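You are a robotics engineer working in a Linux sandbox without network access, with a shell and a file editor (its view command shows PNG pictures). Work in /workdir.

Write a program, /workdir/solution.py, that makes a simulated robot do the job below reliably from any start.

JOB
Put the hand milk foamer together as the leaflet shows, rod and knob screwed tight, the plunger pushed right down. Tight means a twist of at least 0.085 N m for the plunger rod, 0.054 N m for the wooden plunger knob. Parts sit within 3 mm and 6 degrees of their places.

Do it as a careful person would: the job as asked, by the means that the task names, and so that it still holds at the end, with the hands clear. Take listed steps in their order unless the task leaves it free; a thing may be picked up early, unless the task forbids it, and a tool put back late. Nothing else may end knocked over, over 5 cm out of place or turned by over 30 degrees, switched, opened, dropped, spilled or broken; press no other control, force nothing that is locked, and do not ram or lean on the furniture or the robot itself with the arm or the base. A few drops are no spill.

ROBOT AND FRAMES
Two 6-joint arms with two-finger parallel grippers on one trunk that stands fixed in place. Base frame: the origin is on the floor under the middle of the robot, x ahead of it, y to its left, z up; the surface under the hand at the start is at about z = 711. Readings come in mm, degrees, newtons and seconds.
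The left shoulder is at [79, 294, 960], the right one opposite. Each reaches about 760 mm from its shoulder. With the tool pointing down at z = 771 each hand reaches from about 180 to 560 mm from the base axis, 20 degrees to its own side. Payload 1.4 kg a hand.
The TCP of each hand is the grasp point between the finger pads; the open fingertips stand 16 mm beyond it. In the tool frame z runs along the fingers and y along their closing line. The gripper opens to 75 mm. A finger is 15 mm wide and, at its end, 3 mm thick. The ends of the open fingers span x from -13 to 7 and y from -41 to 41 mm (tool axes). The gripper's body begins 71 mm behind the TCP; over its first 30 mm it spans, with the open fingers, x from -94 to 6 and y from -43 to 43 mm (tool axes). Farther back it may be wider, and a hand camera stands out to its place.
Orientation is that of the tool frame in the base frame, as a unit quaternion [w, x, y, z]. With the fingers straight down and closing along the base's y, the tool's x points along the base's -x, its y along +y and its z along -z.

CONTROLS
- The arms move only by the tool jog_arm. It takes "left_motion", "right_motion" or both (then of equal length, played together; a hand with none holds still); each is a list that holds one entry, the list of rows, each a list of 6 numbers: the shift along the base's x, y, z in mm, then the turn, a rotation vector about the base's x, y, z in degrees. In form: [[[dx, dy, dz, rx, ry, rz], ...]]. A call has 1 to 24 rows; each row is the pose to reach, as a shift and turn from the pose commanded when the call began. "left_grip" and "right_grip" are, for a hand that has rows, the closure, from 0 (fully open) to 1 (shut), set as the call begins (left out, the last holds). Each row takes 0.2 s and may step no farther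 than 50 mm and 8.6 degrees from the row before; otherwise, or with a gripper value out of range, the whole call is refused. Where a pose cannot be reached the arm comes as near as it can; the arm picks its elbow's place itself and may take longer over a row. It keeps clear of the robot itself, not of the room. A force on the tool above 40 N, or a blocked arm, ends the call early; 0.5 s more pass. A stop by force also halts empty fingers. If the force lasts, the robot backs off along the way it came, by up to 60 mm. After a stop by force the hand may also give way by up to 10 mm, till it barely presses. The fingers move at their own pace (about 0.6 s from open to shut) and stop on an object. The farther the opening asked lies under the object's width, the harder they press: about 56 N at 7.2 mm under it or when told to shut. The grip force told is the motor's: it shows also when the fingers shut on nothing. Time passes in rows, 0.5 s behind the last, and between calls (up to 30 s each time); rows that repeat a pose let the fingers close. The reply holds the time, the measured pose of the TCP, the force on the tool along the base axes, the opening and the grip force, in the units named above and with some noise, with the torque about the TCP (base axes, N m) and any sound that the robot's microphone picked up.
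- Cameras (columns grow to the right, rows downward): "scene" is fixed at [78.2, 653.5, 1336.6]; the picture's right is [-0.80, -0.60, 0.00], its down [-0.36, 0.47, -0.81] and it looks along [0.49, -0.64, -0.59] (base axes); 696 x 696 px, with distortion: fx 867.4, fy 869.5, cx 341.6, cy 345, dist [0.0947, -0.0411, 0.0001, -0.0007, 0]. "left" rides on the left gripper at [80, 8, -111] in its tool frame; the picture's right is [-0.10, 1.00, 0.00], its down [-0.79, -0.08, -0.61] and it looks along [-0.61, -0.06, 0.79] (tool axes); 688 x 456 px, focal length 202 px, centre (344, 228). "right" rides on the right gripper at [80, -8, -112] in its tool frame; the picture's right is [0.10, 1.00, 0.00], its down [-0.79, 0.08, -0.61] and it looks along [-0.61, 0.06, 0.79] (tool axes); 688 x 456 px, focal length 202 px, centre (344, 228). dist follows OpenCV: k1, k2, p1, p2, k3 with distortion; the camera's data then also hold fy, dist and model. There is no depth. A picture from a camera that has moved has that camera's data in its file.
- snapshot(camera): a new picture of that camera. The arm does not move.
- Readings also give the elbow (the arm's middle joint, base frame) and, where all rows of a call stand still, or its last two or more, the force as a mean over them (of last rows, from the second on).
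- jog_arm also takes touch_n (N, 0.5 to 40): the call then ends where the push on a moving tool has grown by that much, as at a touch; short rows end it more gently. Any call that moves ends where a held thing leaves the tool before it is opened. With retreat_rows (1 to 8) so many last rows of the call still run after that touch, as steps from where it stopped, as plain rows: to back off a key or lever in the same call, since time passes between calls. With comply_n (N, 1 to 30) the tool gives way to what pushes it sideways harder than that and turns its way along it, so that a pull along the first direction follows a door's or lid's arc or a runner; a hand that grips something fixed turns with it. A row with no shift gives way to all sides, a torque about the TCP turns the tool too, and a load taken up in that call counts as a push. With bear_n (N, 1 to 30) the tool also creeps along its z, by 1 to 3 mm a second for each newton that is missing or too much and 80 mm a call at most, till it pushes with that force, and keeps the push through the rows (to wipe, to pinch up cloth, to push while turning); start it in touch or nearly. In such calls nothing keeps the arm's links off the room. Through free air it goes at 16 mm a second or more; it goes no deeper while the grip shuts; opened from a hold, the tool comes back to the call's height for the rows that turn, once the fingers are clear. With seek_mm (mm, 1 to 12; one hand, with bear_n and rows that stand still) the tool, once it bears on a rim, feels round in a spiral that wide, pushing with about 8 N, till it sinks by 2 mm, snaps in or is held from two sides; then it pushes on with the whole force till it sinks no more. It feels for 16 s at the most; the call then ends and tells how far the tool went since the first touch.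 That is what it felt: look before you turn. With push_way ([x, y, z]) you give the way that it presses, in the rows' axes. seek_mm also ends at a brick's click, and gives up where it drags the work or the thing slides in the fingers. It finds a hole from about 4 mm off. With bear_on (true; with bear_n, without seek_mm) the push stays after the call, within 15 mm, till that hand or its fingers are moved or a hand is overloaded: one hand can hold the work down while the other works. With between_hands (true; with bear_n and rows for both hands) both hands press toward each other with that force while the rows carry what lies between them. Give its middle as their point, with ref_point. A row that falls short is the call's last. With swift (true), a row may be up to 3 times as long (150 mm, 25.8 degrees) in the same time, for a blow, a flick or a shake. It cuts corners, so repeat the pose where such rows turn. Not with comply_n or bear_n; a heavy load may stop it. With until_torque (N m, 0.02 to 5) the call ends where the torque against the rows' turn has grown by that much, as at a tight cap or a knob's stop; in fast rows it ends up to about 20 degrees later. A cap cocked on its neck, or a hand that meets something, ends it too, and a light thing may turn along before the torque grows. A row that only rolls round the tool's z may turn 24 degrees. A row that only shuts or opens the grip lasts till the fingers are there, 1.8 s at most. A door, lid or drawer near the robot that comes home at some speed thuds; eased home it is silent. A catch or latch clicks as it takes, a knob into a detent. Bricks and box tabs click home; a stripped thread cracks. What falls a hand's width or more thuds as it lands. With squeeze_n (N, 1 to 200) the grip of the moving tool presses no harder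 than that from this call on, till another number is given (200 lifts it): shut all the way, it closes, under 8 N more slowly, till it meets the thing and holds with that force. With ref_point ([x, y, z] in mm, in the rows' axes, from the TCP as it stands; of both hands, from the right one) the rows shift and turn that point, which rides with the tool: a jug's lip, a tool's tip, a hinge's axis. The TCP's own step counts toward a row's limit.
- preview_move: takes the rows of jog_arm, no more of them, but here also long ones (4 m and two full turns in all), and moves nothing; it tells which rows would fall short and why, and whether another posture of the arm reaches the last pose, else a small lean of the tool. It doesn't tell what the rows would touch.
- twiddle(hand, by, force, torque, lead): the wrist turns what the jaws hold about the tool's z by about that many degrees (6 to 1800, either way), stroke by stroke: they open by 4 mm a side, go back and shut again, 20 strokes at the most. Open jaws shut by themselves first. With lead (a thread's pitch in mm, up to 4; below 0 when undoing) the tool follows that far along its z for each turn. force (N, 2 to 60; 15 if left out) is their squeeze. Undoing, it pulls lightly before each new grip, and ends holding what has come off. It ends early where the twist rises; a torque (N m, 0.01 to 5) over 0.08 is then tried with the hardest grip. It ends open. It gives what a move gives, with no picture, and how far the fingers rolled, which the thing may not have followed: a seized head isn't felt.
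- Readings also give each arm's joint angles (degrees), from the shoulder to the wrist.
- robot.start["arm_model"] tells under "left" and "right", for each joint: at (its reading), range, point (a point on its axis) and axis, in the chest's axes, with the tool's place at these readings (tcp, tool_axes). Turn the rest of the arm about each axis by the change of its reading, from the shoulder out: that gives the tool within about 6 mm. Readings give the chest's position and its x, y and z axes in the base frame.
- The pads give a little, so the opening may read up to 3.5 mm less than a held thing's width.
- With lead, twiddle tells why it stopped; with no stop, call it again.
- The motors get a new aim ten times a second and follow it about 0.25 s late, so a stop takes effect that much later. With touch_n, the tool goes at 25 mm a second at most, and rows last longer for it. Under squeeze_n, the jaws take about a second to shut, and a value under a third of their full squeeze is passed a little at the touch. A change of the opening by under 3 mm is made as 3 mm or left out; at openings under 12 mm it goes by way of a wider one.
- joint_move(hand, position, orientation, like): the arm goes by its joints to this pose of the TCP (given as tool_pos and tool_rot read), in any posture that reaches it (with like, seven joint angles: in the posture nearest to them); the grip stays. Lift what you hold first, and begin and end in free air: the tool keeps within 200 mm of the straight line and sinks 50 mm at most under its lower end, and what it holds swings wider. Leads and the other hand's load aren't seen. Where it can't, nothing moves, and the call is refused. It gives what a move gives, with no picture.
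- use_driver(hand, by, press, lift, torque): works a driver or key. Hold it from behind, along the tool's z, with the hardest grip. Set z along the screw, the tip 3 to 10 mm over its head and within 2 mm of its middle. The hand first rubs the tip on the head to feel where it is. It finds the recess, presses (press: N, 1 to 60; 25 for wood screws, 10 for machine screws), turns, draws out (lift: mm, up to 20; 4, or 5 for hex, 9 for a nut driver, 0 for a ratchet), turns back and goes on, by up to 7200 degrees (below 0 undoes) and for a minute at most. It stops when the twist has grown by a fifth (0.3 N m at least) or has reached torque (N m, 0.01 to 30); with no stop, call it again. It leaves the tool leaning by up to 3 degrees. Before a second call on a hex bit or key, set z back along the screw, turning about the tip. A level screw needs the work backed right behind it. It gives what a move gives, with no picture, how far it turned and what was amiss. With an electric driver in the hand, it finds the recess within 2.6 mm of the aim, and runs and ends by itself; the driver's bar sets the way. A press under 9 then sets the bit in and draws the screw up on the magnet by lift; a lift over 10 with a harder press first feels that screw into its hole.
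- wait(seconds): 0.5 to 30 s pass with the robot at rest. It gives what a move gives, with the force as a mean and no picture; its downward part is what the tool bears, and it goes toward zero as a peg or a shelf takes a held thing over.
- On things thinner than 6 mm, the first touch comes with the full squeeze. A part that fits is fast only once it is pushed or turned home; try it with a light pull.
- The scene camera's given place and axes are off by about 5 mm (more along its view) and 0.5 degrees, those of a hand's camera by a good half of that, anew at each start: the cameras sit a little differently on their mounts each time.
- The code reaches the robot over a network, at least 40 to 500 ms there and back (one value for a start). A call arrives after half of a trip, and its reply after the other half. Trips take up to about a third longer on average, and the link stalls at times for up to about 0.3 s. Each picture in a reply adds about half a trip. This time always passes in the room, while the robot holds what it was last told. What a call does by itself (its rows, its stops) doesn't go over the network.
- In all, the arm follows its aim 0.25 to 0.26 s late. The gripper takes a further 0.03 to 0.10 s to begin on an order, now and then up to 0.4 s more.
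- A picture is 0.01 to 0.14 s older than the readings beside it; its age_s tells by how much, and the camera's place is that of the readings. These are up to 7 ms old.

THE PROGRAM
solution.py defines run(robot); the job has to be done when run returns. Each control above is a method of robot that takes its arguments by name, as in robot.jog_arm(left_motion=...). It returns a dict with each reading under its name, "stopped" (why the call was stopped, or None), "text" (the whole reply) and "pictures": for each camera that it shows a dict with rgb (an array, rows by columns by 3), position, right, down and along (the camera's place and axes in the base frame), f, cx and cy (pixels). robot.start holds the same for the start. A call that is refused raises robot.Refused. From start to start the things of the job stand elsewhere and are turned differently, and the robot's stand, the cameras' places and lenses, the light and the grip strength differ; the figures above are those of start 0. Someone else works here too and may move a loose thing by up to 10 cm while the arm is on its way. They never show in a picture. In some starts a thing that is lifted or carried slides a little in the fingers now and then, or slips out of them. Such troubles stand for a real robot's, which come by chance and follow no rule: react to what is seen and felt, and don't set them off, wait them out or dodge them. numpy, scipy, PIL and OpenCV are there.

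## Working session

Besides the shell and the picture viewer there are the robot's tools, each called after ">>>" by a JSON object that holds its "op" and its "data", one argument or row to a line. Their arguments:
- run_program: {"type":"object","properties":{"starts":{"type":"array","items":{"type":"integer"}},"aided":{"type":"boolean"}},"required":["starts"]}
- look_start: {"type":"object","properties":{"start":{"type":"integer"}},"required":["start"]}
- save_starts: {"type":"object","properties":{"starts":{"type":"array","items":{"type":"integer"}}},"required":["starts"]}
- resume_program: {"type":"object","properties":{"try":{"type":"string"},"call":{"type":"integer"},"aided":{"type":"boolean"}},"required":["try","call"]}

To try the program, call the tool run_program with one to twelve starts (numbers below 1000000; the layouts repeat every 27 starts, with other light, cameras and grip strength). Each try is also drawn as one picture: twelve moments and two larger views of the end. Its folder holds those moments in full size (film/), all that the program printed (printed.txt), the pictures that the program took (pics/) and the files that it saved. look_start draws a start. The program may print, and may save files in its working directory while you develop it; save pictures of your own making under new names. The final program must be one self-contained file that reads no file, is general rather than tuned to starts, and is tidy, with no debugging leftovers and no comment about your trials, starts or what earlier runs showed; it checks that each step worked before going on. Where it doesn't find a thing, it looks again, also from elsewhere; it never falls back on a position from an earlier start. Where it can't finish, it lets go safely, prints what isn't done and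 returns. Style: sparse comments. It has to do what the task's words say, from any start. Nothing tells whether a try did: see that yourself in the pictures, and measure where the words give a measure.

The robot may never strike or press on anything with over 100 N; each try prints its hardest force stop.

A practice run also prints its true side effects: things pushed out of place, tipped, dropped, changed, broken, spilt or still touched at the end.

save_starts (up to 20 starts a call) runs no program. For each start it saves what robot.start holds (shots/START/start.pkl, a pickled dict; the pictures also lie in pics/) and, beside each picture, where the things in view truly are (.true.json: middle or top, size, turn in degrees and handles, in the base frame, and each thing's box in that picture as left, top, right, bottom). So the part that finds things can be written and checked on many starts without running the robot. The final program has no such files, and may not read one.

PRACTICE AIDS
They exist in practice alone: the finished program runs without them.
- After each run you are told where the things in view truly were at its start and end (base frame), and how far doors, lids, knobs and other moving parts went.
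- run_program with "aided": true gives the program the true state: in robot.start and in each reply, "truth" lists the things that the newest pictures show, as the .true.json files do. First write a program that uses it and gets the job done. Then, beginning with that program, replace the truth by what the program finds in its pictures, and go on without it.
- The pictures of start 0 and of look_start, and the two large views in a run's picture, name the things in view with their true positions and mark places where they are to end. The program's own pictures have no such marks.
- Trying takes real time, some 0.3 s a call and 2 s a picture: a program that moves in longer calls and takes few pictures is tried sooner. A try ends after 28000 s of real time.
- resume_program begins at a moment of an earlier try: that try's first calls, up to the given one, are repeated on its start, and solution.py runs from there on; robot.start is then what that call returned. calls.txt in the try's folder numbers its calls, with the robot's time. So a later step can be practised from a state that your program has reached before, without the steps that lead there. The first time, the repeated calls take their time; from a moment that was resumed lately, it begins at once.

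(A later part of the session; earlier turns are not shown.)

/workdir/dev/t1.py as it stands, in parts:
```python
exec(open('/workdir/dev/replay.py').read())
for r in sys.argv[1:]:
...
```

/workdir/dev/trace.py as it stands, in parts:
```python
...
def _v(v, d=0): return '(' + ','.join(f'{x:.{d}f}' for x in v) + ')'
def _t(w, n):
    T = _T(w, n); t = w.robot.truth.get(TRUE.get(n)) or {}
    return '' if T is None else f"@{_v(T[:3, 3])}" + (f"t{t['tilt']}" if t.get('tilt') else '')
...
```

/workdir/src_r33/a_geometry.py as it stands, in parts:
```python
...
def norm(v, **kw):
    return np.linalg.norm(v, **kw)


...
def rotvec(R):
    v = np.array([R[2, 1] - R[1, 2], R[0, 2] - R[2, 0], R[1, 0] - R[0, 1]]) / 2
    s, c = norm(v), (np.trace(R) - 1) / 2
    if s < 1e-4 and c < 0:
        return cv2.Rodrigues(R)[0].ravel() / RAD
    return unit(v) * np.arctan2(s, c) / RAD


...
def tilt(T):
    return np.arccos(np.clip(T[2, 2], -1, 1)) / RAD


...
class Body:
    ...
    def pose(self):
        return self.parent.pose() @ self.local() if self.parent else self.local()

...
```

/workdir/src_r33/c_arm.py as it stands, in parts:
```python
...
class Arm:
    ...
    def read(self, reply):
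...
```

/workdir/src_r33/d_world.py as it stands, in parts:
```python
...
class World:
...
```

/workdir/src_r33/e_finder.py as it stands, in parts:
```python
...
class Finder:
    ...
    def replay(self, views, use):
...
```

```bash
cd /workdir && cat src/b_vision*
```

```text
# ---------------------------------------------------------------- pictures

FULL = 60
FINGER_INNER = np.array([[-5.88, 0, 13.5], [-10.59, 0, 8.5], [-18.94, 0, -1.5], [-28.35, 0, -16.5], [-38.11, 0, -31.5],
                         [-48.91, 0, -46.5]])
FINGER_OUTER = np.array([[6.5, 2.9, 12.5], [6.5, 4.54, 3.5], [6.5, 7.18, -11.5], [6.5, 13.33, -26.5],
                         [6.5, 19.66, -41.5], [6.5, 23.69, -51.5]])
FINGER_HULL = np.vstack([FINGER_INNER, FINGER_OUTER,
                         [[-6, 0, 15], [6.5, 0, 15], [6.5, 3, 15], [6.5, 0, -62], [6.5, 26, -58], [-60, 0, -58]]])
PALM_HULL = box_points((-94, -2), (-44, 44), (-61, -88))
MOTOR_HULL = box_points((-44, -14), (-27, 27), (-90, -200))


def both_fingers(points, width):
    one = points + [0, width / 2, 0]
    return one, one * [1, -1, 1]


def finger_outline(width):
    rows = []
    for number, chain in enumerate(both_fingers(FINGER_INNER, width) + both_fingers(FINGER_OUTER, width)):
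        for a, b in zip(chain, chain[1:]):
            rows += [[*(a + t * (b - a)), *unit(b - a), number] for t in (np.arange(6) + 0.5) / 6]
    return np.array(rows)


def sample(image, u):
    u = u.astype(np.float32)
    values = cv2.remap(image, u[..., 0], u[..., 1], cv2.INTER_CUBIC, borderMode=cv2.BORDER_REPLICATE)
    return values.reshape(*u.shape[:2], -1)


def directed(look):
    """Eight maps of how much more like an edge each pixel looks in one direction than across it, in units of 1 / FULL."""
    maps = [np.int8(FULL * look(float(np.cos(az)), float(np.sin(az)))) for az in np.arange(8) * np.pi / 8]
    return [np.int8(one - np.float32(0.8) * maps[i - 4]) for i, one in enumerate(maps)]


def edge_maps(image, cap):
    gx, gy = (cv2.Sobel(image, -1, i, 1 - i, scale=0.125).reshape(image.shape) for i in (1, 0))
    xx, xy, yy = (np.einsum('ijk,ijk->ij', a, b) for a, b in ((gx, gx), (gx, gy), (gy, gy)))
    return directed(lambda c, s: 1 - cap * cap / (c * c * xx + 2 * c * s * xy + s * s * yy + cap * cap))


def line_maps(grey, cap):
    """The like for thin dark lines, which count double."""
    def look(c, s):
        sides = [cv2.warpAffine(grey, np.c_[np.eye(2), [d * c, d * s]], grey.shape[::-1]) for d in (-2, 2)]
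        dip = np.maximum(cv2.GaussianBlur(np.minimum(*sides) - grey, (0, 0), 0.7), 0)
        return 2 * dip * dip / (dip * dip + cap * cap)

    return directed(look)


class Picture:
    def __init__(self, shot):
        self.rgb = shot['rgb']
        self.f, self.centre = shot['f'], np.array([shot['cx'], shot['cy']]) - 0.5
        self.size = np.array(self.rgb.shape[1::-1])
        level = np.percentile(self.rgb[::4, ::4], 85)
        tone = np.float32(170 * ((self.rgb.astype(np.float32) + 4) / level) ** 0.7)
        self.grey = np.clip(tone.mean(2), 0, 255).astype(np.uint8)
        self.soft = cv2.GaussianBlur(tone, (0, 0), 0.6)
        self.tint = 7 * cv2.GaussianBlur(tone[..., 2] - tone[..., 0], (0, 0), 1.0)[..., None]
        self.noise = 0.6 + 0.33 * np.median(np.abs(cv2.Laplacian(tone[:200, :, 1], -1)))
        self.maps, self.camera = {}, None
        self.free = np.ones(self.rgb.shape[:2], np.uint8)

    def edges(self, clear, blur):
        """Eight maps of edges; for glass, of the edges of its tint, and eight more of the lines printed on it."""
        if (clear, blur) not in self.maps:
            if blur:
                maps = [np.int8(cv2.GaussianBlur(np.int16(m), (0, 0), blur)) for m in self.edges(clear, 0)]
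            elif clear:
                maps = edge_maps(self.tint, 8) + line_maps(self.soft.mean(2), 1.2 * self.noise)
            else:
                maps = edge_maps(self.soft, 8)
            self.maps[clear, blur] = np.array(maps)
        return self.maps[clear, blur]

    def paint(self, name):
        """How well each pixel has that colour, up to FULL."""
        if name not in self.maps:
            rgb = cv2.GaussianBlur(self.rgb.astype(np.float32), (0, 0), 0.6) + 3
            pixels = rgb[::3, ::3].reshape(-1, 3)
            pale = pixels[np.argsort(pixels.min(1))[int(0.8 * len(pixels)):int(0.95 * len(pixels))]]
            red, green, blue = cv2.split(np.log(rgb / np.median(pale, 0)))
            colour = np.array([red - green, blue - green, green])
            for key, limits in PAINTS.items():
                low, high = np.float32(limits)[..., None, None]
                inside = np.minimum(colour - low, high - colour) / np.float32([0.06, 0.06, 0.4])[:, None, None]
                self.maps[key] = np.uint8(FULL * np.clip(0.5 + inside.min(0), 0, 1))
        return self.maps[name]

    def project(self, X):
        return X[..., :2] / np.maximum(X[..., 2:], 1.0) * self.f + self.centre

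    def at(self, image, u, *index):
        col, row = (np.clip(u[..., i] + 0.5, 0, self.size[i] - 1).astype(int) for i in (0, 1))
        return image[(*index, row, col)]

    def shows(self, X):
        return (X[..., 2] > 20) & (self.at(self.free, self.project(X)) > 0)

    def without(self, hulls):
        """The mask of free pixels, less the convex hulls of some point sets."""
        free = self.free.copy()
        for hull in hulls:
            u = np.clip(self.project(hull), -2000, 2000)
            cv2.fillConvexPoly(free, cv2.convexHull(np.int32(np.round(u))), 0)
        return cv2.erode(free, np.ones((3, 3)), borderValue=0)

    def mask_hand(self, mount, width):
        hulls = both_fingers(FINGER_HULL, width) + (PALM_HULL, MOTOR_HULL)
        self.free = cv2.erode(self.without(carry(inverse(mount), hull) for hull in hulls), np.ones((3, 3)))

    def rate(self, edges, dots, shifts, free):
        """How well edges and coloured dots fit at each shift, and the share in view.
        An edge's number is 1 on glass and 2 for a line printed on glass."""
        def gather(rows, image, *index):
            u = self.project(np.float32(rows[:, :3]) + np.float32(shifts)[:, None])
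            shown = self.at(free, u)
            return np.sum(shown * self.at(image, u, *index), 1) / FULL, shown.sum(1)

        along = self.project(edges[:, :3] + 0.01 * edges[:, 3:6]) - self.project(edges[:, :3])
        turn = np.round(np.arctan2(along[:, 0], -along[:, 1]) / np.pi * 8).astype(int) % 8
        total, count = np.zeros(len(shifts)), np.zeros(len(shifts))
        for kind in np.unique(edges[:, 6]):
            pick = edges[:, 6] == kind
            value, shown = gather(edges[pick], self.edges(bool(kind), 0.8), turn[pick] + 8 * (kind == 2))
            total, count = total + value, count + shown
        score, paints = np.maximum(total, 0) / np.maximum(count, 0.4 * len(edges) + 1), np.unique(dots[:, 6])
        for number in paints:
            name = list(PAINTS)[int(number)]
            value, shown = gather(dots[dots[:, 6] == number], self.paint(name))
            floor = 0.15 * (name == 'glass')
            score *= (floor + (1 - floor) * (value + 1) / (shown + 2)) ** (1 / len(paints))
        return score, count / max(len(edges), 1)

    def find_edges(self, u, n, contour, reach, clear):
        """The offset along n to the likeliest edge or thin line near each point, and its strength over the noise."""
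        s = np.arange(-reach - 2, reach + 2.01, 0.5)
        along, line = n[:, ::-1] * [-1, 1], contour < 0
        apart = np.sum(np.square(u[:, None] - u), 2)
        pool = np.exp(-apart / (40 if clear else 10)) * (contour[:, None] == contour) * (n @ n.T > 0.7)
        pool /= pool.sum(1, keepdims=True)

        def strips(image):
            values = sum(sample(image, (u + k * along)[:, None] + s[:, None] * n[:, None]) for k in (-0.6, 0.6)) / 2
            return np.tensordot(pool, values, 1)

        strip = strips(self.tint if clear else self.soft)
        g = norm(strip[:, 4:-2] - strip[:, 2:-4], axis=2)
        if line.any():
            grey = strips(self.soft)[line].mean(2)
            dip = np.minimum(grey[:, :-6], grey[:, 6:]) * 0.5 + (grey[:, :-6] + grey[:, 6:]) * 0.25 - grey[:, 3:-3]
            g[line] = 4 * np.maximum(dip, 0)
        g /= self.noise
        s = s[3:-3]
        peak = (g[:, 1:-1] >= g[:, :-2]) & (g[:, 1:-1] > g[:, 2:])
        score = peak * g[:, 1:-1] ** 0.7 * np.exp(-0.5 * (s[1:-1] / (0.6 * reach)) ** 2)
        j, i = score.argmax(1) + 1, np.arange(len(u))
        a, b, c = g[i, j - 1], g[i, j], g[i, j + 1]
        found = score.max(1) > 0
        return (s[j] + 0.25 * (a - c) / np.minimum(a - 2 * b + c, -1e-6)) * found, b * found

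    def match(self, rows, middle, S, clear=False, floor=0.12):
        """Fits edges (camera frame) whose shift and turn about middle have the covariance S.

        Gives the best shift and turn, the cost (H, g) that the picture puts on them, and the share of edges found."""
        X, T, contour = rows[:, :3], rows[:, 3:6], rows[:, 6]
        line = contour < 0
        slack = np.where(clear & ~line, 2.0, 1.0)

        def view(e):
            R = rot(e[3:])
            Y = (X - middle) @ R.T + middle + e[:3]
            u = self.project(Y)
            n = unit(self.project(Y + 0.01 * T @ R.T) - u)[:, ::-1] * [-1, 1]
            d = self.f / Y[:, 2:] * np.c_[n, -np.sum(n * Y[:, :2], 1) / Y[:, 2]]
            return u, n, np.c_[d, RAD * np.cross(Y - middle - e[:3], d)]

        e, spread = np.zeros(6), S
        u, n, A = view(e)
        turn = np.round(np.arctan2(n[:, 1], n[:, 0]) / np.pi * 8).astype(int) % 8 + 8 * line
        few = np.arange(0, len(X), 1 + len(X) // 140)
        for _ in range(3):
            values, vectors = np.linalg.eigh(spread)
            root = vectors * np.sqrt(np.maximum(values, 0))
            values, vectors = np.linalg.eigh(root.T @ A.T @ A @ root / len(A))
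            pixels, ways = np.sqrt(np.maximum(values, 1e-9)), root @ vectors
            if pixels[-1] < 0.45 or len(few) < 10:
                break
            step = next(s for s in 0.7 * 1.2 ** np.arange(40) if np.prod(2 * (3.2 * pixels // s) + 1) < 9000)
            grid = np.array(list(itertools.product(*(np.arange(-(3.2 * p // step), 3.2 * p // step + 1) * step / p
                                                     for p in pixels))))
            grid = grid[norm(grid, axis=1) < 3.6]
            E = e + grid @ ways.T
            Y = X[few] + E[:, None, :3] + RAD * np.cross(E[:, None, 3:], X[few] - middle)
            score = self.at(self.edges(clear, 0 if step < 1 else int(min(step + 0.5, 4))), self.project(Y), turn[few])
            score = score.mean(1)
            e = E[np.argmax(score - 0.006 * score.max() * np.sum(grid ** 2, 1))]
            if step < 1:
                break
            spread = ways * np.minimum(1, 0.6 * step / pixels) ** 2 @ ways.T
        for reach in (2.5, 2.0, 1.5, 1.5):
            u, n, A = view(e)
            off, strength = self.find_edges(u, n, contour, reach, clear)
            sd = slack * np.hypot(0.45, 4 / (strength + 1e-3))
            w = (strength > 2) / (1 + (off / (0.3 * reach * slack)) ** 2) ** 2 / sd ** 2
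            outward = np.sign(np.sum(n * (u - u.mean(0)), 1)) * ~line
            B = np.c_[A, n, outward]
            H, g = B.T @ (w[:, None] * B), B.T @ (w * (off + A @ e))
            K = H[:6, 6:] @ np.linalg.inv(H[6:, 6:] + np.diag(1 / np.square([floor, floor, 0.6 if clear else 0.2])))
            H, g = H[:6, :6] - K @ H[6:, :6], g[:6] - K @ g[6:]
            e = S @ np.linalg.solve(np.eye(6) + H @ S, g)
        u, n, _ = view(e)
        off, strength = self.find_edges(u, n, contour, 2.0, clear)
        return e, H, g, np.mean((np.abs(off) < 0.75 * slack) & (strength > 3))

    def room_turn(self, R, S):
        """The turn that lines the camera's axes R up with the room's straight edges, and its covariance."""
        lines = cv2.createLineSegmentDetector(cv2.LSD_REFINE_STD, 0.8).detect(self.grey)[0]
        lines = np.zeros((0, 4)) if lines is None else lines.reshape(-1, 4)
        middle, half = (lines[:, :2] + lines[:, 2:]) / 2, (lines[:, 2:] - lines[:, :2]) / 2
        keep = (norm(half, axis=1) > 11) & (self.at(self.free, middle) > 0)
        middle, half = (middle[keep] - self.centre) / self.f, half[keep]
        length = 2 * norm(half, axis=1)

        def miss(turn):
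            axes = (rot(turn) @ R)[None]
            d = unit(axes[..., :2] - middle[:, None] * axes[..., 2:])
            return half[:, None, 0] * d[..., 1] - half[:, None, 1] * d[..., 0]

        spans = [np.arange(-n, n + 1) * 1.5 for n in np.minimum(3 * np.sqrt(np.diag(S)), 10) // 1.5]
        turn = np.array(max(itertools.product(*spans), key=lambda t: length @ np.exp(
            -0.5 * (np.abs(miss(t)).min(1) / (length / 2) / RAD) ** 2)))
        for slack in (1.2, 0.8, 0.5, 0.3, 0.2, 0.2):
            r = miss(turn)
            pick = np.arange(len(r)), np.abs(r).argmin(1)
            J = np.stack([(miss(turn + 0.01 * d) - r)[pick] / 0.01 for d in np.eye(3)], 1)
            sd = np.hypot(0.1 + 0.5 / np.sqrt(length), slack * RAD * length / 4)
            w = 1 / sd ** 2 / (1 + (r[pick] / sd / 2) ** 2) ** 2
            H = J.T @ (w[:, None] * J) + np.eye(3) / 25
            turn = turn - np.linalg.solve(H, J.T @ (w * r[pick]))
        return turn, 4 * np.linalg.inv(H) + 0.12 ** 2 * np.eye(3)
```

```bash
cd /workdir && cat src/a_geo*
```

```text
"""Puts the hand milk foamer together, guided by the two hand cameras. Units: mm, degrees, newtons."""
import collections
import itertools

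import cv2
import numpy as np

RAD = np.pi / 180
TABLE = 711.0
UP = np.array([0.0, 0.0, 1.0])


class Trouble(Exception):
    """A step did not work out."""


class Moved(Trouble):
    """A thing has turned up in another place."""


# ---------------------------------------------------------------- geometry

def norm(v, **kw):
    return np.linalg.norm(v, **kw)


def unit(v):
    return v / np.maximum(norm(v, axis=-1, keepdims=True), 1e-12)


def skew(v):
    return np.array([[0, -v[2], v[1]], [v[2], 0, -v[0]], [-v[1], v[0], 0]])


def rot(v):
    return cv2.Rodrigues(np.asarray(v, float) * RAD)[0]


def rotvec(R):
    v = np.array([R[2, 1] - R[1, 2], R[0, 2] - R[2, 0], R[1, 0] - R[0, 1]]) / 2
    s, c = norm(v), (np.trace(R) - 1) / 2
    if s < 1e-4 and c < 0:
        return cv2.Rodrigues(R)[0].ravel() / RAD
    return unit(v) * np.arctan2(s, c) / RAD


def swing(a, b):
    """The least rotation that takes the direction a to b."""
    v = np.cross(a, b)
    return rot(unit(v) * np.arctan2(norm(v), a @ b) / RAD)


def frame(p=(0, 0, 0), R=None):
    T = np.eye(4)
    T[:3, 3] = p
    if R is not None:
        T[:3, :3] = R
    return T


def inverse(T):
    return frame(-T[:3, 3] @ T[:3, :3], T[:3, :3].T)


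def carry(T, points):
    return np.asarray(points, float) @ T[:3, :3].T + T[:3, 3]


def carry_rows(T, rows):
    """Carries rows of point, direction and number."""
    return np.c_[carry(T, rows[:, :3]), rows[:, 3:6] @ T[:3, :3].T, rows[:, 6:]]


def box_points(xs, ys, zs):
    return np.stack(np.meshgrid(xs, ys, zs, indexing='ij'), -1).reshape(-1, 3).astype(float)


def shifted(T, d):
    return frame(T[:3, 3] + d, T[:3, :3])


def turned(T, R, about):
    return frame(about + R @ (T[:3, 3] - about), R @ T[:3, :3])


def tilt(T):
    return np.arccos(np.clip(T[2, 2], -1, 1)) / RAD


def attitude(yaw, pitch=0.0):
    """Fingers down, leaning by pitch toward the compass direction yaw; the camera is on the other side."""
    return rot([0, 0, yaw]) @ rot([0, -pitch, 0]) @ np.diag([-1.0, 1.0, -1.0])


def twist_map(R, origin, at):
    """From a small shift and turn about origin, in the axes R, to the shift at a point and the turn."""
    A = np.zeros((6, 6))
    A[:3, :3] = A[3:, 3:] = R
    A[:3, 3:] = RAD * skew(origin - at) @ R
    return A


# ---------------------------------------------------------------- shapes

# Ranges of the logarithms of red over green, blue over green and green, with the picture's white as 1.
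PAINTS = {
    'copper': ((0.24, -3, -3.2), (2, -0.22, 0.2)),
    'wood': ((0.1, -0.55, -2.6), (0.45, -0.1, -0.3)),
    'red': ((0.33, -0.36, -2.3), (2, 0.15, -0.4)),
    'blue': ((-2, 0.15, -1.9), (-0.15, 1.2, 0.2)),
    'green': ((-1.2, -3, -2.6), (-0.1, -0.3, 0.2)),
    'black': ((-0.25, -0.25, -5), (0.25, 0.25, -1.05)),
    'grey': ((-0.1, -0.12, -1.6), (0.1, 0.1, -0.3)),
    'glass': ((-0.3, 0.01, -1.2), (-0.01, 0.3, 0.4)),
    'white': ((-0.1, -0.1, -0.6), (0.1, 0.1, 0.8)),
}


class Lathe:
    """A round shape. Its profile (r, z) runs anticlockwise; a third entry marks a circle that shows as a crease.
    paint names the sides of the profile that have a colour."""

    def __init__(self, *profile, rings=(), clear=False, **paint):
        self.corner = np.array([p[:2] for p in profile], float)
        self.crease = np.array([len(p) > 2 for p in profile])
        self.side = np.roll(self.corner, -1, 0) - self.corner
        self.normal = unit(self.side[:, ::-1] * [1, -1])
        self.radius, self.height = self.corner.max(0)
        self.rings, self.clear = rings, clear
        self.drums = [(max(r, r + dr), z, z + dz) for (r, z), (dr, dz) in zip(self.corner, self.side) if dz > 0.1]
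        self.dots = np.array([dot for name, sides in paint.items() for i in sides
                              for dot in self.spread(i, list(PAINTS).index(name))]).reshape(-1, 7)

    def spread(self, i, number):
        """Rows of point, normal and the given number, all over one side."""
        count, (out, up) = 1 + int(norm(self.side[i]) / 14), self.normal[i]
        for r, z in self.corner[i] + np.outer((np.arange(count) + 0.5) / count, self.side[i]):
            for az in np.linspace(0, 2 * np.pi, int(np.clip(r, 8, 16)), endpoint=False):
                yield r * np.cos(az), r * np.sin(az), z, out * np.cos(az), out * np.sin(az), up, number

    def patches(self, eye):
        dots = self.dots[np.sum(self.dots[:, 3:6] * unit(eye - self.dots[:, :3]), 1) > 0.3]
        return dots[~self.hides(dots[:, :3], eye)]

    def distance(self, X):
        r = np.hypot(X[:, 0], X[:, 1])
        best = np.inf
        for radius, low, high in self.drums:
            a, b = r - radius, np.maximum(low - X[:, 2], X[:, 2] - high)
            best = np.minimum(best, np.hypot(np.maximum(a, 0), np.maximum(b, 0)) + np.minimum(np.maximum(a, b), 0))
        return best

    def skin(self):
        az = np.arange(14) * 2 * np.pi / 14
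        return [np.array([[r * np.cos(a), r * np.sin(a), z] for a in az
                          for z in np.linspace(low, high, 2 + int((high - low) / 15))]) for r, low, high in self.drums]

    def hides(self, X, eye):
        real = (self.corner[:, 0] > 0) | (self.side[:, 0] != 0)
        a, e, d = self.corner[real], self.side[real], eye - X
        least = 0.6 / norm(d, axis=1, keepdims=True)
        A, B, C = (np.sum(p[:, :2] * q[:, :2], 1, keepdims=True) for p, q in ((d, d), (d, X), (X, X)))
        flat = np.abs(e[:, 1]) < 1e-6
        with np.errstate(all='ignore'):
            t = (a[:, 1] - X[:, 2:]) / d[:, 2:]
            r = np.sqrt(A * t * t + 2 * B * t + C) - a[:, 0]
            hit = flat & (t > least) & (t < 1) & (r * (r - e[:, 0]) < 0)
            slope = e[:, 0] / e[:, 1]
            r0, r1 = a[:, 0] + slope * (X[:, 2:] - a[:, 1]), slope * d[:, 2:]
            qa, qb, qc = A - r1 * r1, B - r0 * r1, C - r0 * r0
            for sign in (1, -1):
                t = (sign * np.sqrt(qb * qb - qa * qc) - qb) / qa
                z = X[:, 2:] + t * d[:, 2:] - a[:, 1]
                hit |= ~flat & (t > least) & (t < 1) & (z * (z - e[:, 1]) < 0)
        return hit.any(1)

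    def outline(self, eye, step):
        """Rows of point, tangent and contour number for the edges seen from eye; thin dark lines count below 0."""
        far, toward = np.hypot(eye[0], eye[1]), np.arctan2(eye[1], eye[0])

        def circle(r, z, number):
            az = np.linspace(0, 2 * np.pi, max(10, int(2 * np.pi * r / step)), endpoint=False)
            c, s, o = np.cos(az), np.sin(az), 0 * az
            return np.c_[r * c, r * s, o + z, -s, c, o, o + number], far * np.cos(az - toward) - r

        rows = []
        for i, ((r, z), e, n) in enumerate(zip(self.corner, self.side, self.normal)):
            if r > 0:
                points, ahead = circle(r, z, i)
                before, after = (m[0] * ahead + m[1] * (eye[2] - z) > 0 for m in (self.normal[i - 1], n))
                convex = self.side[i - 1, 0] * e[1] > self.side[i - 1, 1] * e[0]
                rows.append(points[(before != after) & convex | before & after & self.crease[i]])
            count = int(norm(e) / step)
            if n[0] > 1e-3 and count and abs(r * n[0] - n[1] * (eye[2] - z)) < n[0] * far:
                half = np.arccos((r * n[0] - n[1] * (eye[2] - z)) / (n[0] * far))
                p = [r, z] + (np.arange(count)[:, None] + 0.5) / count * e
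                for az in (toward + half, toward - half):
                    lift = np.array([[np.cos(az), np.sin(az), 0], [0, 0, 1]])
                    rows.append(np.c_[p @ lift, np.tile(unit(e) @ lift, (count, 1)), np.full(count, i + 0.5)])
        rows = np.vstack(rows)
        rows = rows[~self.hides(rows[:, :3], eye)]
        return np.vstack([rows] + [circle(r, z, -1 - i)[0] for i, (r, z) in enumerate(self.rings)])


class Block:
    """A box that is only kept clear of."""

    def __init__(self, low, high):
        self.low, self.high = np.array(low, float), np.array(high, float)

    def distance(self, X):
        d = np.maximum(self.low - X, X - self.high)
        return norm(np.maximum(d, 0), axis=1) + np.minimum(d.max(1), 0)


DISC = (3.25, 0), (26, 0), (26, 5), (22, 5), (21.99, 4, 1), (7.01, 4, 1), (7, 5), (3.25, 5, 1)
SHAPES = {
    'holder': Lathe((0, 0), (33.75, 0), (33.75, 40), (31.7, 40, 1), (31.7, 5), (0, 5), copper=(1, 3)),
    'handle': Lathe((0, 22), (8.3, 22), (8.3, 95), (0, 95), wood=(1,)),
    'lid': Lathe((3.3, 0), (26, 0), (26, 7.7), (30.3, 7.7), (30.3, 10.7), (11, 14.8), (11, 26), (3.3, 26, 1),
                 copper=(4, 5, 6)),
    'stand': Lathe((0, 0), (22.7, 0), (22.7, 22), (8, 22), (8, 6), (0, 6), black=(1, 2)),
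    'rod': Lathe((0, 0), (7, 0), (7, 27.5), (3.1, 30.7), (3.1, 123.3), (2.45, 123.31), (2.45, 133), (0, 133)),
    'red disc': Lathe(*DISC, red=(1, 2), grey=(4,)),
    'black disc': Lathe(*DISC, black=(1, 2), grey=(4,)),
    'spacer': Lathe((3.3, 0), (8.9, 0), (8.9, 10), (3.3, 10, 1), blue=(1, 2)),
    'knob': Lathe((0, 0), (7.65, 0), (13.35, 9.1), (13.35, 17.8), (9.8, 22.7), (0, 25), wood=(2, 3, 4)),
    'plate': Lathe((0, 0), (26, 0), (26, 8.7, 1), (3, 8.7), (3, 37), (0, 37), grey=(1, 2)),
    'beaker': Lathe((0, 0), (30, 0), (30, 115, 1), (0, 115), rings=((30, 50.2), (30, 65.3)), clear=True, glass=(1,)),
}
HANDLE_OUT = 60.0


# ---------------------------------------------------------------- what is known, and how well

class Belief:
    """One Kalman filter over the errors of both arms and the poses of all things."""

    def __init__(self):
        self.x, self.P = np.zeros(0), np.zeros((0, 0))

    def add(self, sd):
        slot = slice(len(self.x), len(self.x) + len(sd))
        self.x, self.P = np.pad(self.x, (0, len(sd))), np.pad(self.P, (0, len(sd)))
        self.P[slot, slot] = np.diag(np.square(sd))
        return slot

    def fade(self, slot, keep, sd):
        keep = np.broadcast_to(keep, len(sd))
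        self.x[slot] *= keep
        self.P[slot] *= keep[:, None]
        self.P[:, slot] *= keep
        self.P[slot, slot] += np.diag(np.square(sd))

    def update(self, J, H, g, narrow=True):
        """Takes in the cost (e H e) / 2 - g e of e = J dx."""
        PJ = self.P @ J.T
        gain = PJ @ np.linalg.inv(np.eye(len(J)) + H @ J @ PJ)
        self.x += gain @ g
        if narrow:
            self.P -= gain @ H @ PJ.T
            self.P = (self.P + self.P.T) / 2


class Body:
    """A thing whose pose is kept relative to its parent: the room (None), a hand or another thing."""

    def __init__(self, belief, name, shape=None):
        self.belief, self.name, self.shape = belief, name, shape
        self.slot = belief.add(np.zeros(6))
        self.parent, self.rest, self.known = None, np.eye(4), False
        self.play, self.match, self.score, self.repeats = np.zeros(6), None, None, 0

    def local(self):
        x = self.belief.x[self.slot]
        return frame(self.rest[:3, 3] + x[:3], rot(x[3:]) @ self.rest[:3, :3])

    def pose(self):
        return self.parent.pose() @ self.local() if self.parent else self.local()

    def point(self, height=0.0):
        return carry(self.pose(), height * UP)

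    def own_map(self, at):
        return twist_map(self.parent.pose()[:3, :3] if self.parent else np.eye(3), self.point(), at)

    def jacobian(self, at):
        J = self.parent.jacobian(at) if self.parent else np.zeros((6, len(self.belief.x)))
        J[:, self.slot] += self.own_map(at)
        return J

    def rides_on(self, other):
        return self is other or self.parent is other or isinstance(self.parent, Body) and self.parent.rides_on(other)

    def root(self):
        return self.parent.root() if isinstance(self.parent, Body) else self

    def put(self, parent, T, sd):
        self.parent, self.rest, self.known, self.play = parent, T, True, np.array(sd, float)
        self.belief.fade(self.slot, 0.0, sd)

    def hand_to(self, parent):
        T, at = self.pose(), self.point()
        J = self.jacobian(at) - (parent.jacobian(at) if parent else 0)
        self.parent, self.rest = parent, inverse(parent.pose()) @ T if parent else T
        self.belief.x[self.slot] = 0
        J = np.linalg.solve(self.own_map(at), J)
        self.belief.P[self.slot] = J @ self.belief.P
        self.belief.P[:, self.slot] = self.belief.P @ J.T

    def loosen(self, sd, pivot=(0, 0, 0)):
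        """Adds doubt, in the parent's axes, about a point of the thing."""
        A = twist_map(np.eye(3), carry(self.local(), pivot), self.local()[:3, 3])
        self.belief.P[self.slot, self.slot] += A @ np.diag(np.square(sd)) @ A.T
        self.repeats = 0

    def jolt(self, amount):
        """It has been touched: it may have shifted on the table, and within the play of each seat under it."""
        if isinstance(self.parent, Body):
            self.belief.fade(self.slot, 0.8, 0.6 * self.play)
            self.parent.jolt(amount)
        else:
            self.loosen([amount, amount, 0, 0, 0, amount])

    def seen_from(self, other):
        return carry(inverse(other.pose()), self.point())

    def tie(self, other, play):
        """Takes in that it lies on the axis of another thing."""
        at = self.point()
        miss = other.point(self.seen_from(other)[2]) - at
        self.belief.update((self.jacobian(at) - other.jacobian(at))[:2], np.eye(2) / play ** 2, miss[:2] / play ** 2)

    def move(self, M):
        """Corrects the pose by the motion M of the room."""
        T = M @ self.pose()
        self.rest = inverse(self.parent.pose()) @ T if self.parent else T
        self.belief.x[self.slot] = 0

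    def settle(self, z, sd):
        """It now stands upright at the height z, near where it was."""
        self.hand_to(None)
        self.rest = frame([*self.rest[:2, 3], z], swing(self.rest[:3, 2], UP) @ self.rest[:3, :3])
        self.belief.fade(self.slot, np.array([1, 1, 0, 0, 0, 1.0]), [sd, sd, 0.1, 0.1, 0.1, sd])

    def doubt(self, other, height=0.0):
        """The covariance of the shift and turn relative to another thing or hand."""
        J = self.jacobian(self.point(height)) - other.jacobian(self.point(height))
        return J @ self.belief.P @ J.T
```

```bash
cd /workdir && cat dev/xa.py && cat dev/ed.py && cat dev/build.py && cat dev/cond.py && nproc && free -g
```

```text
def exp(robot, j=None, first=0):
    j = j or Job(robot)
    for i, (label, step, *args) in list(enumerate(j.steps()))[first:]:
        j.step = i; cp(j, f'{i} {label}')
        trouble = j.attempt(step, *args)
        if trouble: break
    left = j.attempt(j.leave)
    print(f'FAILED {label}: {trouble}' if trouble else 'ALL DONE', left or '')
def run(robot): harness(robot, exp, quiet=True)
def sub(f,a,b,n=1):
    import glob
    f=glob.glob('/workdir/src/'+f+'*')[0] if '/' not in f else f
    s=open(f).read(); assert s.count(a)==n,(f,a,s.count(a)); open(f,'w').write(s.replace(a,b))
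"""build.py [exp file | final]: solution.py = src/*.py (+ dev harness + experiment)"""
import glob,sys,ast
src=''.join(open(f).read() for f in sorted(glob.glob('/workdir/src/*.py')))
open('/workdir/dev/sol.py','w').write(src)
if len(sys.argv)>1:
    out=src.rstrip()+'\n' if sys.argv[1]=='final' else src+''.join(open(f).read() for f in ['/workdir/dev/harness.py','/workdir/dev/trace.py']+sys.argv[1:])
    ast.parse(out); open('/workdir/solution.py','w').write(out)
"""cond.py RUN starts: one short line per step, plus anything unusual"""
import re,sys,glob
def cond(f):
    out=[];w=0;st=[];probes=0
    for l in open(f):
        l=l.rstrip()
        if l.startswith('== cp') or 'stops so far' in l: continue
        m=re.match(r'\[(\d+)\]\s+(\S+)(.*)',l)
        if not m: out.append('\n  '+l.strip()[:110]+'\n  '); continue
        n,k,r=m.groups()
        if k=='w0.5': probes+=1
        elif k[0]=='w' and k[1].isdigit(): pass
        elif k=='took': x=re.match(r' (.*?) \w+ ([lr]\d+) w (\S+) tilt(\d+) m(\S+)',r); out.append(f'{n}:{x[1][:3]}.{x[2]}'+(f' TILT{x[4]}' if int(x[4])>6 else '')+(f' m{x[5]}' if x[5]=='-' or int(x[5])<45 else ''))
        elif k=='brought':
            x=re.search(r'tilt(\d+) m(\S+).*@\S+?\)(?:t(\d+))?',r)
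            if x and (int(x[1])>6 or int(x[3] or 0)>6): out.append(f'BR{n}:{x[1]}/{x[3]}')
        elif k=='down': out.append('>'+r.split('@')[-1])
        elif k=='fitted':
            x=re.search(r't\((\S+),(\S+),(\S+)\) m(\S+)',r); out.append(f'p{probes} '+(f'z{x[3]} m{x[4]}|' if x else '|')); probes=0
        elif k=='COMPARE': x=re.findall(r'\d\.\d+',r); out.append(f'C{x[0][1:]}/{x[1][1:]}'+r.split(',')[-1].split(')')[0][1:].join('[]'))
        elif k=='sweep': out.append('~'+re.sub(r"[ '()]|eft|ight",'',r.split(' ',2)[2]))
        elif k=='stroke':
            x=r.split()
            if x[1]!='7': out.append(x[3][3:]+'r'+x[7][3:])
        elif k=='survey': out.append(f'sv{max(int(v) for v in r.split("bounds")[0].split()[1:] if v!="?")}')
        else: out.append(f'\n  {l[:100]}\n  ')
    return re.sub(r'\n\s*\n','\n',' '.join(out))
if __name__=='__main__':
    for f in sorted(glob.glob(f'/workdir/runs/{int(sys.argv[1]):03d}_start*/trace.txt')):
        s=f.split('_start')[1].split('/')[0]
        if len(sys.argv)<3 or s in sys.argv[2].split(','): print('#',s,cond(f).rstrip())
2
               total        used        free      shared  buff/cache   available
Mem:               3           0           3           0           0           3
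Swap:              0           0           0
```

```bash
cd /workdir && python3 dev/cond.py 33 1 | cut -c1-220 | head -90
```

```text
# 1 sv15 32:hol.r45 >(463,-401,711) 61:bea.l45 >(582,2,711) 90:bea.r45 p1 z5 m79| 126:pla.r30 >(467,-268,711) 148:bla.r30 p6 z9 m75| 
  [250] JUMP spacer (1,1,-2) 12° s49 now (486,125,733) t12 @(484,120,735)
   250:spa.r45 TILT12 BR252:0/12 
  Setback: the spacer does not go on the plate
   BR285:0/12 
  Setback: the spacer does not go on the plate
   BR303:0/9 p4 z14 m92| 332:red.r0 >(463,11,711) 358:red.r15 >(461,9,711) 384:red.r15 >(463,11,711) 
  Setback: the red disc cannot be brought to its place
   412:red.r15 >(460,10,711) 434:red.r15 >(460,11,711) 454:red.r15 >(458,11,711) 
  Setback: the red disc cannot be brought to its place
   474:red.r15 >(458,11,711) 499:red.r15 >(460,12,711) 526:red.r15 >(464,15,711) 
  Setback: the red disc cannot be brought to its place
   553:red.r15 >(468,12,711) 581:red.r15 >(465,12,711) 606:red.r15 >(466,11,711) 
  Setback: the red disc cannot be brought to its place
  FAILED the red disc on the stud: the red disc cannot be brought to its place
```

```bash
cd /workdir && cat dev/replay.py && cat dev/trace.py && cat dev/harness.py && grep -h JUMP runs/03[23]_start*/trace.txt | grep -v ' 0° ' | cut -c1-140
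```

```text
"""replay.py run:start [last call] [prof]: runs the present sources against the recorded replies, as long as the kinds of call agree"""
import sys,resource,cProfile,pstats
exec(open('/workdir/dev/off.py').read().split("\nif __na"+"me__")[0]); exec(open('/workdir/dev/trace.py').read()); exec(open('/workdir/dev/xa.py').read())
cp=lambda *a:None
r=sys.argv[1]; last=int(sys.argv[2]); log=_pk.load(open(rundir(r)+'/log.pkl','rb'))[0]
files={s:sorted(glob.glob(f'{rundir(r)}/pics/*_{s}.png'),key=lambda f:int(os.path.basename(f).split('_')[0]))[1:] for s in ('left','right')}
class End(BaseException): pass
class R:
    Refused=KeyboardInterrupt; i=0
    start=_pk.load(open('/workdir/shots/%s/start.pkl'%r.split(':')[1],'rb'))
    def nxt(s,name):
        if s.i>=min(last,len(log)) or log[s.i][1]!=name: print('end at',s.i); raise End
        s.i+=1; return dict(log[s.i-1][3])
    def jog_arm(s,**k): return s.nxt('jog_arm')
    def snapshot(s,camera):
        rep=s.nxt('snapshot'); f=files[camera].pop(0)[:-4]; d=json.load(open(f+'.json')); d['rgb']=np.array(Image.open(f+'.png').convert('RGB')); rep['pictures']={camera:d}; return rep
def main():
    try: exp(Tap(R()))
    except End: pass
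t0=_tm.process_time()
if len(sys.argv)>3: cProfile.run('main()','/tmp/prof'); pstats.Stats('/tmp/prof').sort_stats('cumtime').print_stats(45)
else: main()
print('cpu %.0f s, peak %d MB'%(_tm.process_time()-t0,resource.getrusage(resource.RUSAGE_SELF).ru_maxrss/1024))
def _wrap(cls, name, after):
    f = getattr(cls, name)
    def g(s, *a, **k):
        r = f(s, *a, **k); after(s, r, *a, **k); return r
    setattr(cls, name, g)
def _T(w, n): return true_pose(w.robot.truth, n) if n in TRUE or n == 'handle' else None
def _v(v, d=0): return '(' + ','.join(f'{x:.{d}f}' for x in v) + ')'
def _t(w, n):
    T = _T(w, n); t = w.robot.truth.get(TRUE.get(n)) or {}
    return '' if T is None else f"@{_v(T[:3, 3])}" + (f"t{t['tilt']}" if t.get('tilt') else '')
def _r(w, a, b):
    A, B = _T(w, a), _T(w, b)
    return '' if A is None or B is None else 't' + _v(A[:3, 3] - B[:3, 3])
def _m(*bs): return 'm' + ','.join('-' if b.match is None else '%.0f' % (100 * b.match) for b in bs)
def _s(b): return 's-' if b.score is None else 's%.0f' % (100 * b.score)
def _p(s, *a): print(f'[{(s.world if hasattr(s, "world") else s).robot.n}]', *a)
_wrap(Finder, 'survey', lambda s, r: _p(s, 'survey err', ' '.join('%.0f' % norm(b.point() - _T(s.world, b.name)[:3, 3]) if _T(s.world, b.name) is not None else '?' for b in s.world.things.values()), 'bounds', _v([s.world.front, s.world.back, s.world.left_end])))
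_wrap(Finder, 'locate', lambda s, r, p, b, least, near=None: (s.world.robot.n > 20 or not r) and _p(s, 'LOCATE', b.name, r, len(p), _v(b.point()), _s(b), _m(b), _t(s.world, b.name)))
_wrap(Hands, 'take', lambda s, r, b, e: _p(s, 'took', b.name, s.way.part.name[:3], s.way.arm.side[0] + str(s.way.pitch), 'w', s.way.arm.width, 'tilt%.0f' % tilt(b.pose()), _m(b), _s(b), _t(s.world, b.name)))
_wrap(Hands, 'bring', lambda s, r, *a: r and _p(s, 'brought', _v(s.held.point()), 'tilt%.0f' % tilt(s.held.pose()), _m(s.held), _s(s.held), _t(s.world, s.held.name)))
def _down(s, spots, f=Hands.set_down):
    b = s.held; f(s, spots); _p(s, 'down', b.name, _v(s.spot.point()), _v(b.point()), _t(s.world, b.name))
Hands.set_down = _down
_wrap(Hands, 'watch', lambda s, r, t, d, *a: _p(s, ' w%.1f' % d, s.held.name[:3], 'b' + _v(s.held.point() - t.point(), 1), _r(s.world, s.held.name, t.name), _m(s.held, t), _s(t.root()), _t(s.world, t.name)))
_wrap(World, 'compare', lambda s, r, *a: _p(s, ' COMPARE stay %.2f risen %.2f' % tuple(r), _t(s, 'plate')))
_wrap(Job, 'fit', lambda s, r, n: _p(s, 'fitted', n, _v(s.world[n].local()[:3, 3], 1), _r(s.world, n, FITS[n].target), _m(s.world[n]), _t(s.world, n)))
_wrap(Hands, 'sweep', lambda s, r, b, *a: _p(s, 'sweep', b.name, r and (r[0], r[1].side, '%.0f' % (180 - tilt(r.grip)))))
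def _rel(w, n):
    t = w.robot.truth; o = {'rod': 'plate', 'knob': 'rod'}[n]
    return (t[TRUE[n]]['yaw'] - t[TRUE[o]]['yaw']) % 360 if t else 0
_wrap(Job, 'turn', lambda s, r, sw, F, a: _p(s, ' stroke', sw.part.name, F, '%.0f tw%.2f' % r, 'z%.1f' % sw.part.local()[2, 3], _m(sw.part), _s(sw.part.root()), 'rel%.0f' % _rel(s.world, sw.part.name), _t(s.world, sw.part.name)))
def cp(j, tag=''):
    save_state(j, f'cp{j.world.robot.n}.pkl'); print(f'== cp {j.world.robot.n} {tag} t={j.world.robot.t}')
def _track(s, arm, picture, b, f=World.track):
    T = b.pose(); r = f(s, arm, picture, b); M = b.pose(); d = M[:3, 3] - T[:3, 3]; a = norm(rotvec(M[:3, :3] @ T[:3, :3].T))
    if norm(d) > 3.5 or a > 4: _p(s, 'JUMP', b.name, _v(d), '%.0f°' % a, 's%.0f' % (100 * r), 'now', _v(b.point()), 't%.0f' % tilt(M), _t(s, b.name))
    return r
World.track = _track

# ================= dev harness
import pickle as _pk, time as _tm, sys as _sys, os as _os, json as _js, traceback as _tb
np.set_printoptions(precision=2, suppress=True, linewidth=200)
class Tap:
    def __init__(s, robot, n=0):
        s._r = robot; s.start = robot.start; s.Refused = robot.Refused; s.n = n; s.log = []; s.truth = {}; s.note(robot.start); s.t = 0
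    def note(s, r):
        t = r.get('truth') or []
        if isinstance(t, dict): t = t.get('things') or [x for v in t.values() for x in (v['things'] if isinstance(v, dict) else v)]
        for x in t: s.truth[x['name']] = x
    def __getattr__(s, name):
        f = getattr(s._r, name)
        def call(**kw):
            s.n += 1
            r = f(**kw); s.note(r); s.t = r.get('time', s.t)
            s.log.append((s.n, name, kw, {k: v for k, v in r.items() if k != 'pictures'}))
            if r.get('stopped'): print(f'  [{s.n}] STOP', r['stopped'])
            extra = [l for l in r.get('text', '').split('\n') if not l.startswith(('stops so far', 'left_', 'right_', 'time', 'chest', 'left joints', 'right joints'))]
            extra = [l for l in extra if 'stops so far' not in l and 'stopped in' not in l]
            if name != 'snapshot' and extra: print(f'  [{s.n}]', ' | '.join(extra)[:400])
            return r
        return call
class _Pk(_pk.Pickler):
    def persistent_id(s, o):
        if isinstance(o, Tap): return 'robot'
        if isinstance(o, Picture): return 'none'
        if isinstance(o, type) and globals().get(o.__name__) is o: return 'class ' + o.__name__
        for k, v in SHAPES.items():
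            if o is v: return 'shape ' + k
def save_state(o, name):
    with open(name, 'wb') as f: _Pk(f).dump(o)
def load_state(name, robot):
    class U(_pk.Unpickler):
        def persistent_load(s, k): return robot if k == 'robot' else None if k == 'none' else globals()[k[6:]] if k.startswith('class') else SHAPES[k[6:]]
    return U(open(name, 'rb')).load()
def checkpoint(w, tag=''):
    save_state(w, f'cp{w.robot.n}.pkl'); print(f'== checkpoint {w.robot.n} {tag} t={w.robot.t}')
_look, _pic = World.look, Arm.picture
def _picture(s, shot=None):
    if shot is None: p = _pic(s)
    else: p = Picture(shot); p.mask_hand(s.mount, s.width)
    p.n = s.robot.n if shot is None else 0; p.q = s.q.copy(); return p
def _logged_look(s, arm, *restless, picture=None):
    picture = _look(s, arm, *restless, picture=picture)
    seen = {b.name: b.match for b in s.present() if b.match is not None}
    LOOKS.append(dict(n=picture.n, side=arm.side, q=arm.q.copy(), lag=arm.lag, cam=arm.camera(), mount=arm.mount, width=arm.width, seen=seen, poses={b.name: b.pose() for b in s.present()}, held=[b.name for b in s.present() if b.rides_on(arm)], score={b.name: b.score for b in restless}))
    return picture
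LOOKS, SAVE_LOOKS, VERBOSE = [], False, False
World.look, Arm.picture = _logged_look, _picture
TRUE = {'holder': 'copper beaker holder', 'beaker': 'foamer beaker', 'plate': 'plunger foot plate', 'black disc': 'black mesh disc', 'red disc': 'red mesh disc', 'spacer': 'blue spacer', 'rod': 'plunger rod', 'stand': 'rod stand', 'lid': 'copper foamer lid', 'knob': 'wooden plunger knob'}
def true_pose(truth, name):
    t = truth.get(TRUE['holder' if name == 'handle' else name])
    if t is None: return None
    R = rot([0, 0, t['yaw']]); p = np.array([*t['centre'][:2], t['foot_top_z'][0]], float)
    if name in ('holder', 'handle'): p += R[:, 0] * (-17.5 + (HANDLE_OUT if name == 'handle' else 0))
    return frame(p, R)
def init_from_truth(w, truth):
    for name in TRUE:
        T = true_pose(truth, name)
        if T is not None: w[name].put(None, T, [.6, .6, .1 if T[2, 3] < 712 else .5, .1, .1, 2])
    w['handle'].put(w['holder'], frame([HANDLE_OUT, 0, 0]), [1, .1, 1, 0, 0, 0])
    init_fixtures(w, truth)
def init_fixtures(w, truth):
    t = truth.get('disc rest') or dict(centre=(np.array(truth['black mesh disc']['centre']) + truth['red mesh disc']['centre']) / 2, yaw=truth['red mesh disc']['yaw']); w.fixtures['rest'] = Block([-75, -25, 0], [75, 25, 12]), frame([*t['centre'][:2], TABLE], rot([0, 0, t['yaw']]))
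    if 'bamboo plant' in truth:
        t = truth['bamboo plant']; w.fixtures['plant'] = Lathe((0, 0), (56, 0), (56, 90), (30, 90), (30, 250), (75, 250), (75, 380), (100, 380), (100, 620), (0, 620)), frame([*t['centre'][:2], TABLE])
        x, y = t['centre'][:2]; w.fixtures['leaflet'] = Block([0, -210, 0], [30, 210, 300]), frame([x + 28, y + 275, TABLE], rot([0, 20, 0]))
def tr(w, *names):
    return ' | '.join(f"{n} {w.robot.truth[TRUE[n]]['centre'][:2]} y{w.robot.truth[TRUE[n]]['yaw']:.0f} z{w.robot.truth[TRUE[n]]['foot_top_z']} t{w.robot.truth[TRUE[n]].get('tilt')}" for n in names)
def harness(robot, f, n=0, quiet=False):
    tap = Tap(robot, n); t0 = _tm.time(); out = _sys.stdout
    if quiet: _sys.stdout = open('trace.txt', 'w', buffering=1)
    try: f(tap)
    except Exception: print(_tb.format_exc())
    _pk.dump((tap.log, LOOKS), open('log.pkl', 'wb')); _sys.stdout = out
    if quiet: print(open('trace.txt').read().strip().split('\n')[-1][:150])
    print('real', round(_tm.time() - t0), 'sim', tap.t, 'calls', tap.n)
[276] JUMP spacer (8,8,-4) 9° s52 now (492,132,729) t9 @(485,119,733)
[513] JUMP lid (4,-1,-2) 3° s48 now (421,-419,896) t3 @(415,-417,898)
[759] JUMP rod (11,-6,-7) 6° s35 now (413,88,726) t6 @(400,97,732)
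[785] JUMP rod (23,-13,-4) 15° s45 now (428,95,728) t15 @(405,111,732)t1
[787] JUMP rod (13,21,10) 15° s46 now (410,121,742) t15 @(402,106,743)t17
[941] JUMP rod (22,-13,-7) 12° s38 now (429,82,723) t11 @(408,98,731)t3
[947] JUMP rod (-21,12,-6) 15° s44 now (387,104,709) t15 @(400,100,726)t14
[250] JUMP spacer (1,1,-2) 12° s49 now (486,125,733) t12 @(484,120,735)
[582] JUMP rod (-12,9,-12) 9° s48 now (457,275,750) t9 @(464,268,751)t8
```

```bash
cd /workdir && cat > dev/rj.py <<'E'
src=open('/workdir/dev/replay.py').read()
hook='''
_ag=World.agreement; _AG=[]
def _agree(s,arm,p,b):
    r=_ag(s,arm,p,b); _AG.append((r,b.pose())); 
    if len(_AG)%2==0 and b.parent:
        (r0,T0),(r1,T1)=_AG[-2:]; print('CAND',s.robot.n,b.name,'%.2f %.2f'%(r0,r1),_v(T1[:3,3]-T0[:3,3],1),'%.0f°'%norm(rotvec(T1[:3,:3]@T0[:3,:3].T)),'bt%.0f'%tilt(T1),_t(s,b.name),'ACC'*int(r1>=r0+0.12))
    return r
World.agreement=_agree
'''
exec(src.replace("cp=lambda *a:None",hook+"cp=lambda *a:None"))
E
(for s in 1 3 9 14; do echo "# $s"; timeout 270 python3 dev/rj.py 33:$s 700 | grep -E 'CAND|end at'; done > /tmp/a.txt 2>&1 &  for s in 6 5 11 19; do echo "# $s"; timeout 270 python3 dev/rj.py 33:$s 700 | grep -E 'CAND|end at'; done > /tmp/b.txt 2>&1; wait); cat /tmp/a.txt /tmp/b.txt
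```

```text
# 1
CAND 129 plate 0.72 0.57 (-1.5,3.2,7.8) 12° bt12 @(463,-268,732)t1 
end at 159
# 3
CAND 195 rod 0.69 0.90 (4.1,-1.2,-11.5) 0° bt1 @(410,203,753)t2 ACC
# 9
CAND 409 plate 3.45 2.86 (7.5,0.9,-8.0) 3° bt2 @(426,-250,730)t1 
# 14
end at 171
# 6
end at 279
# 5
CAND 152 spacer 0.97 0.97 (0.4,1.2,1.2) 9° bt9 @(534,123,735) 
end at 197
# 11
end at 99
# 19
CAND 118 spacer 1.00 0.98 (-2.5,3.7,1.5) 12° bt12 @(383,-166,732) 
CAND 179 rod 0.88 0.84 (3.7,2.0,-5.3) 3° bt4 @(547,-37,735)t1 
```

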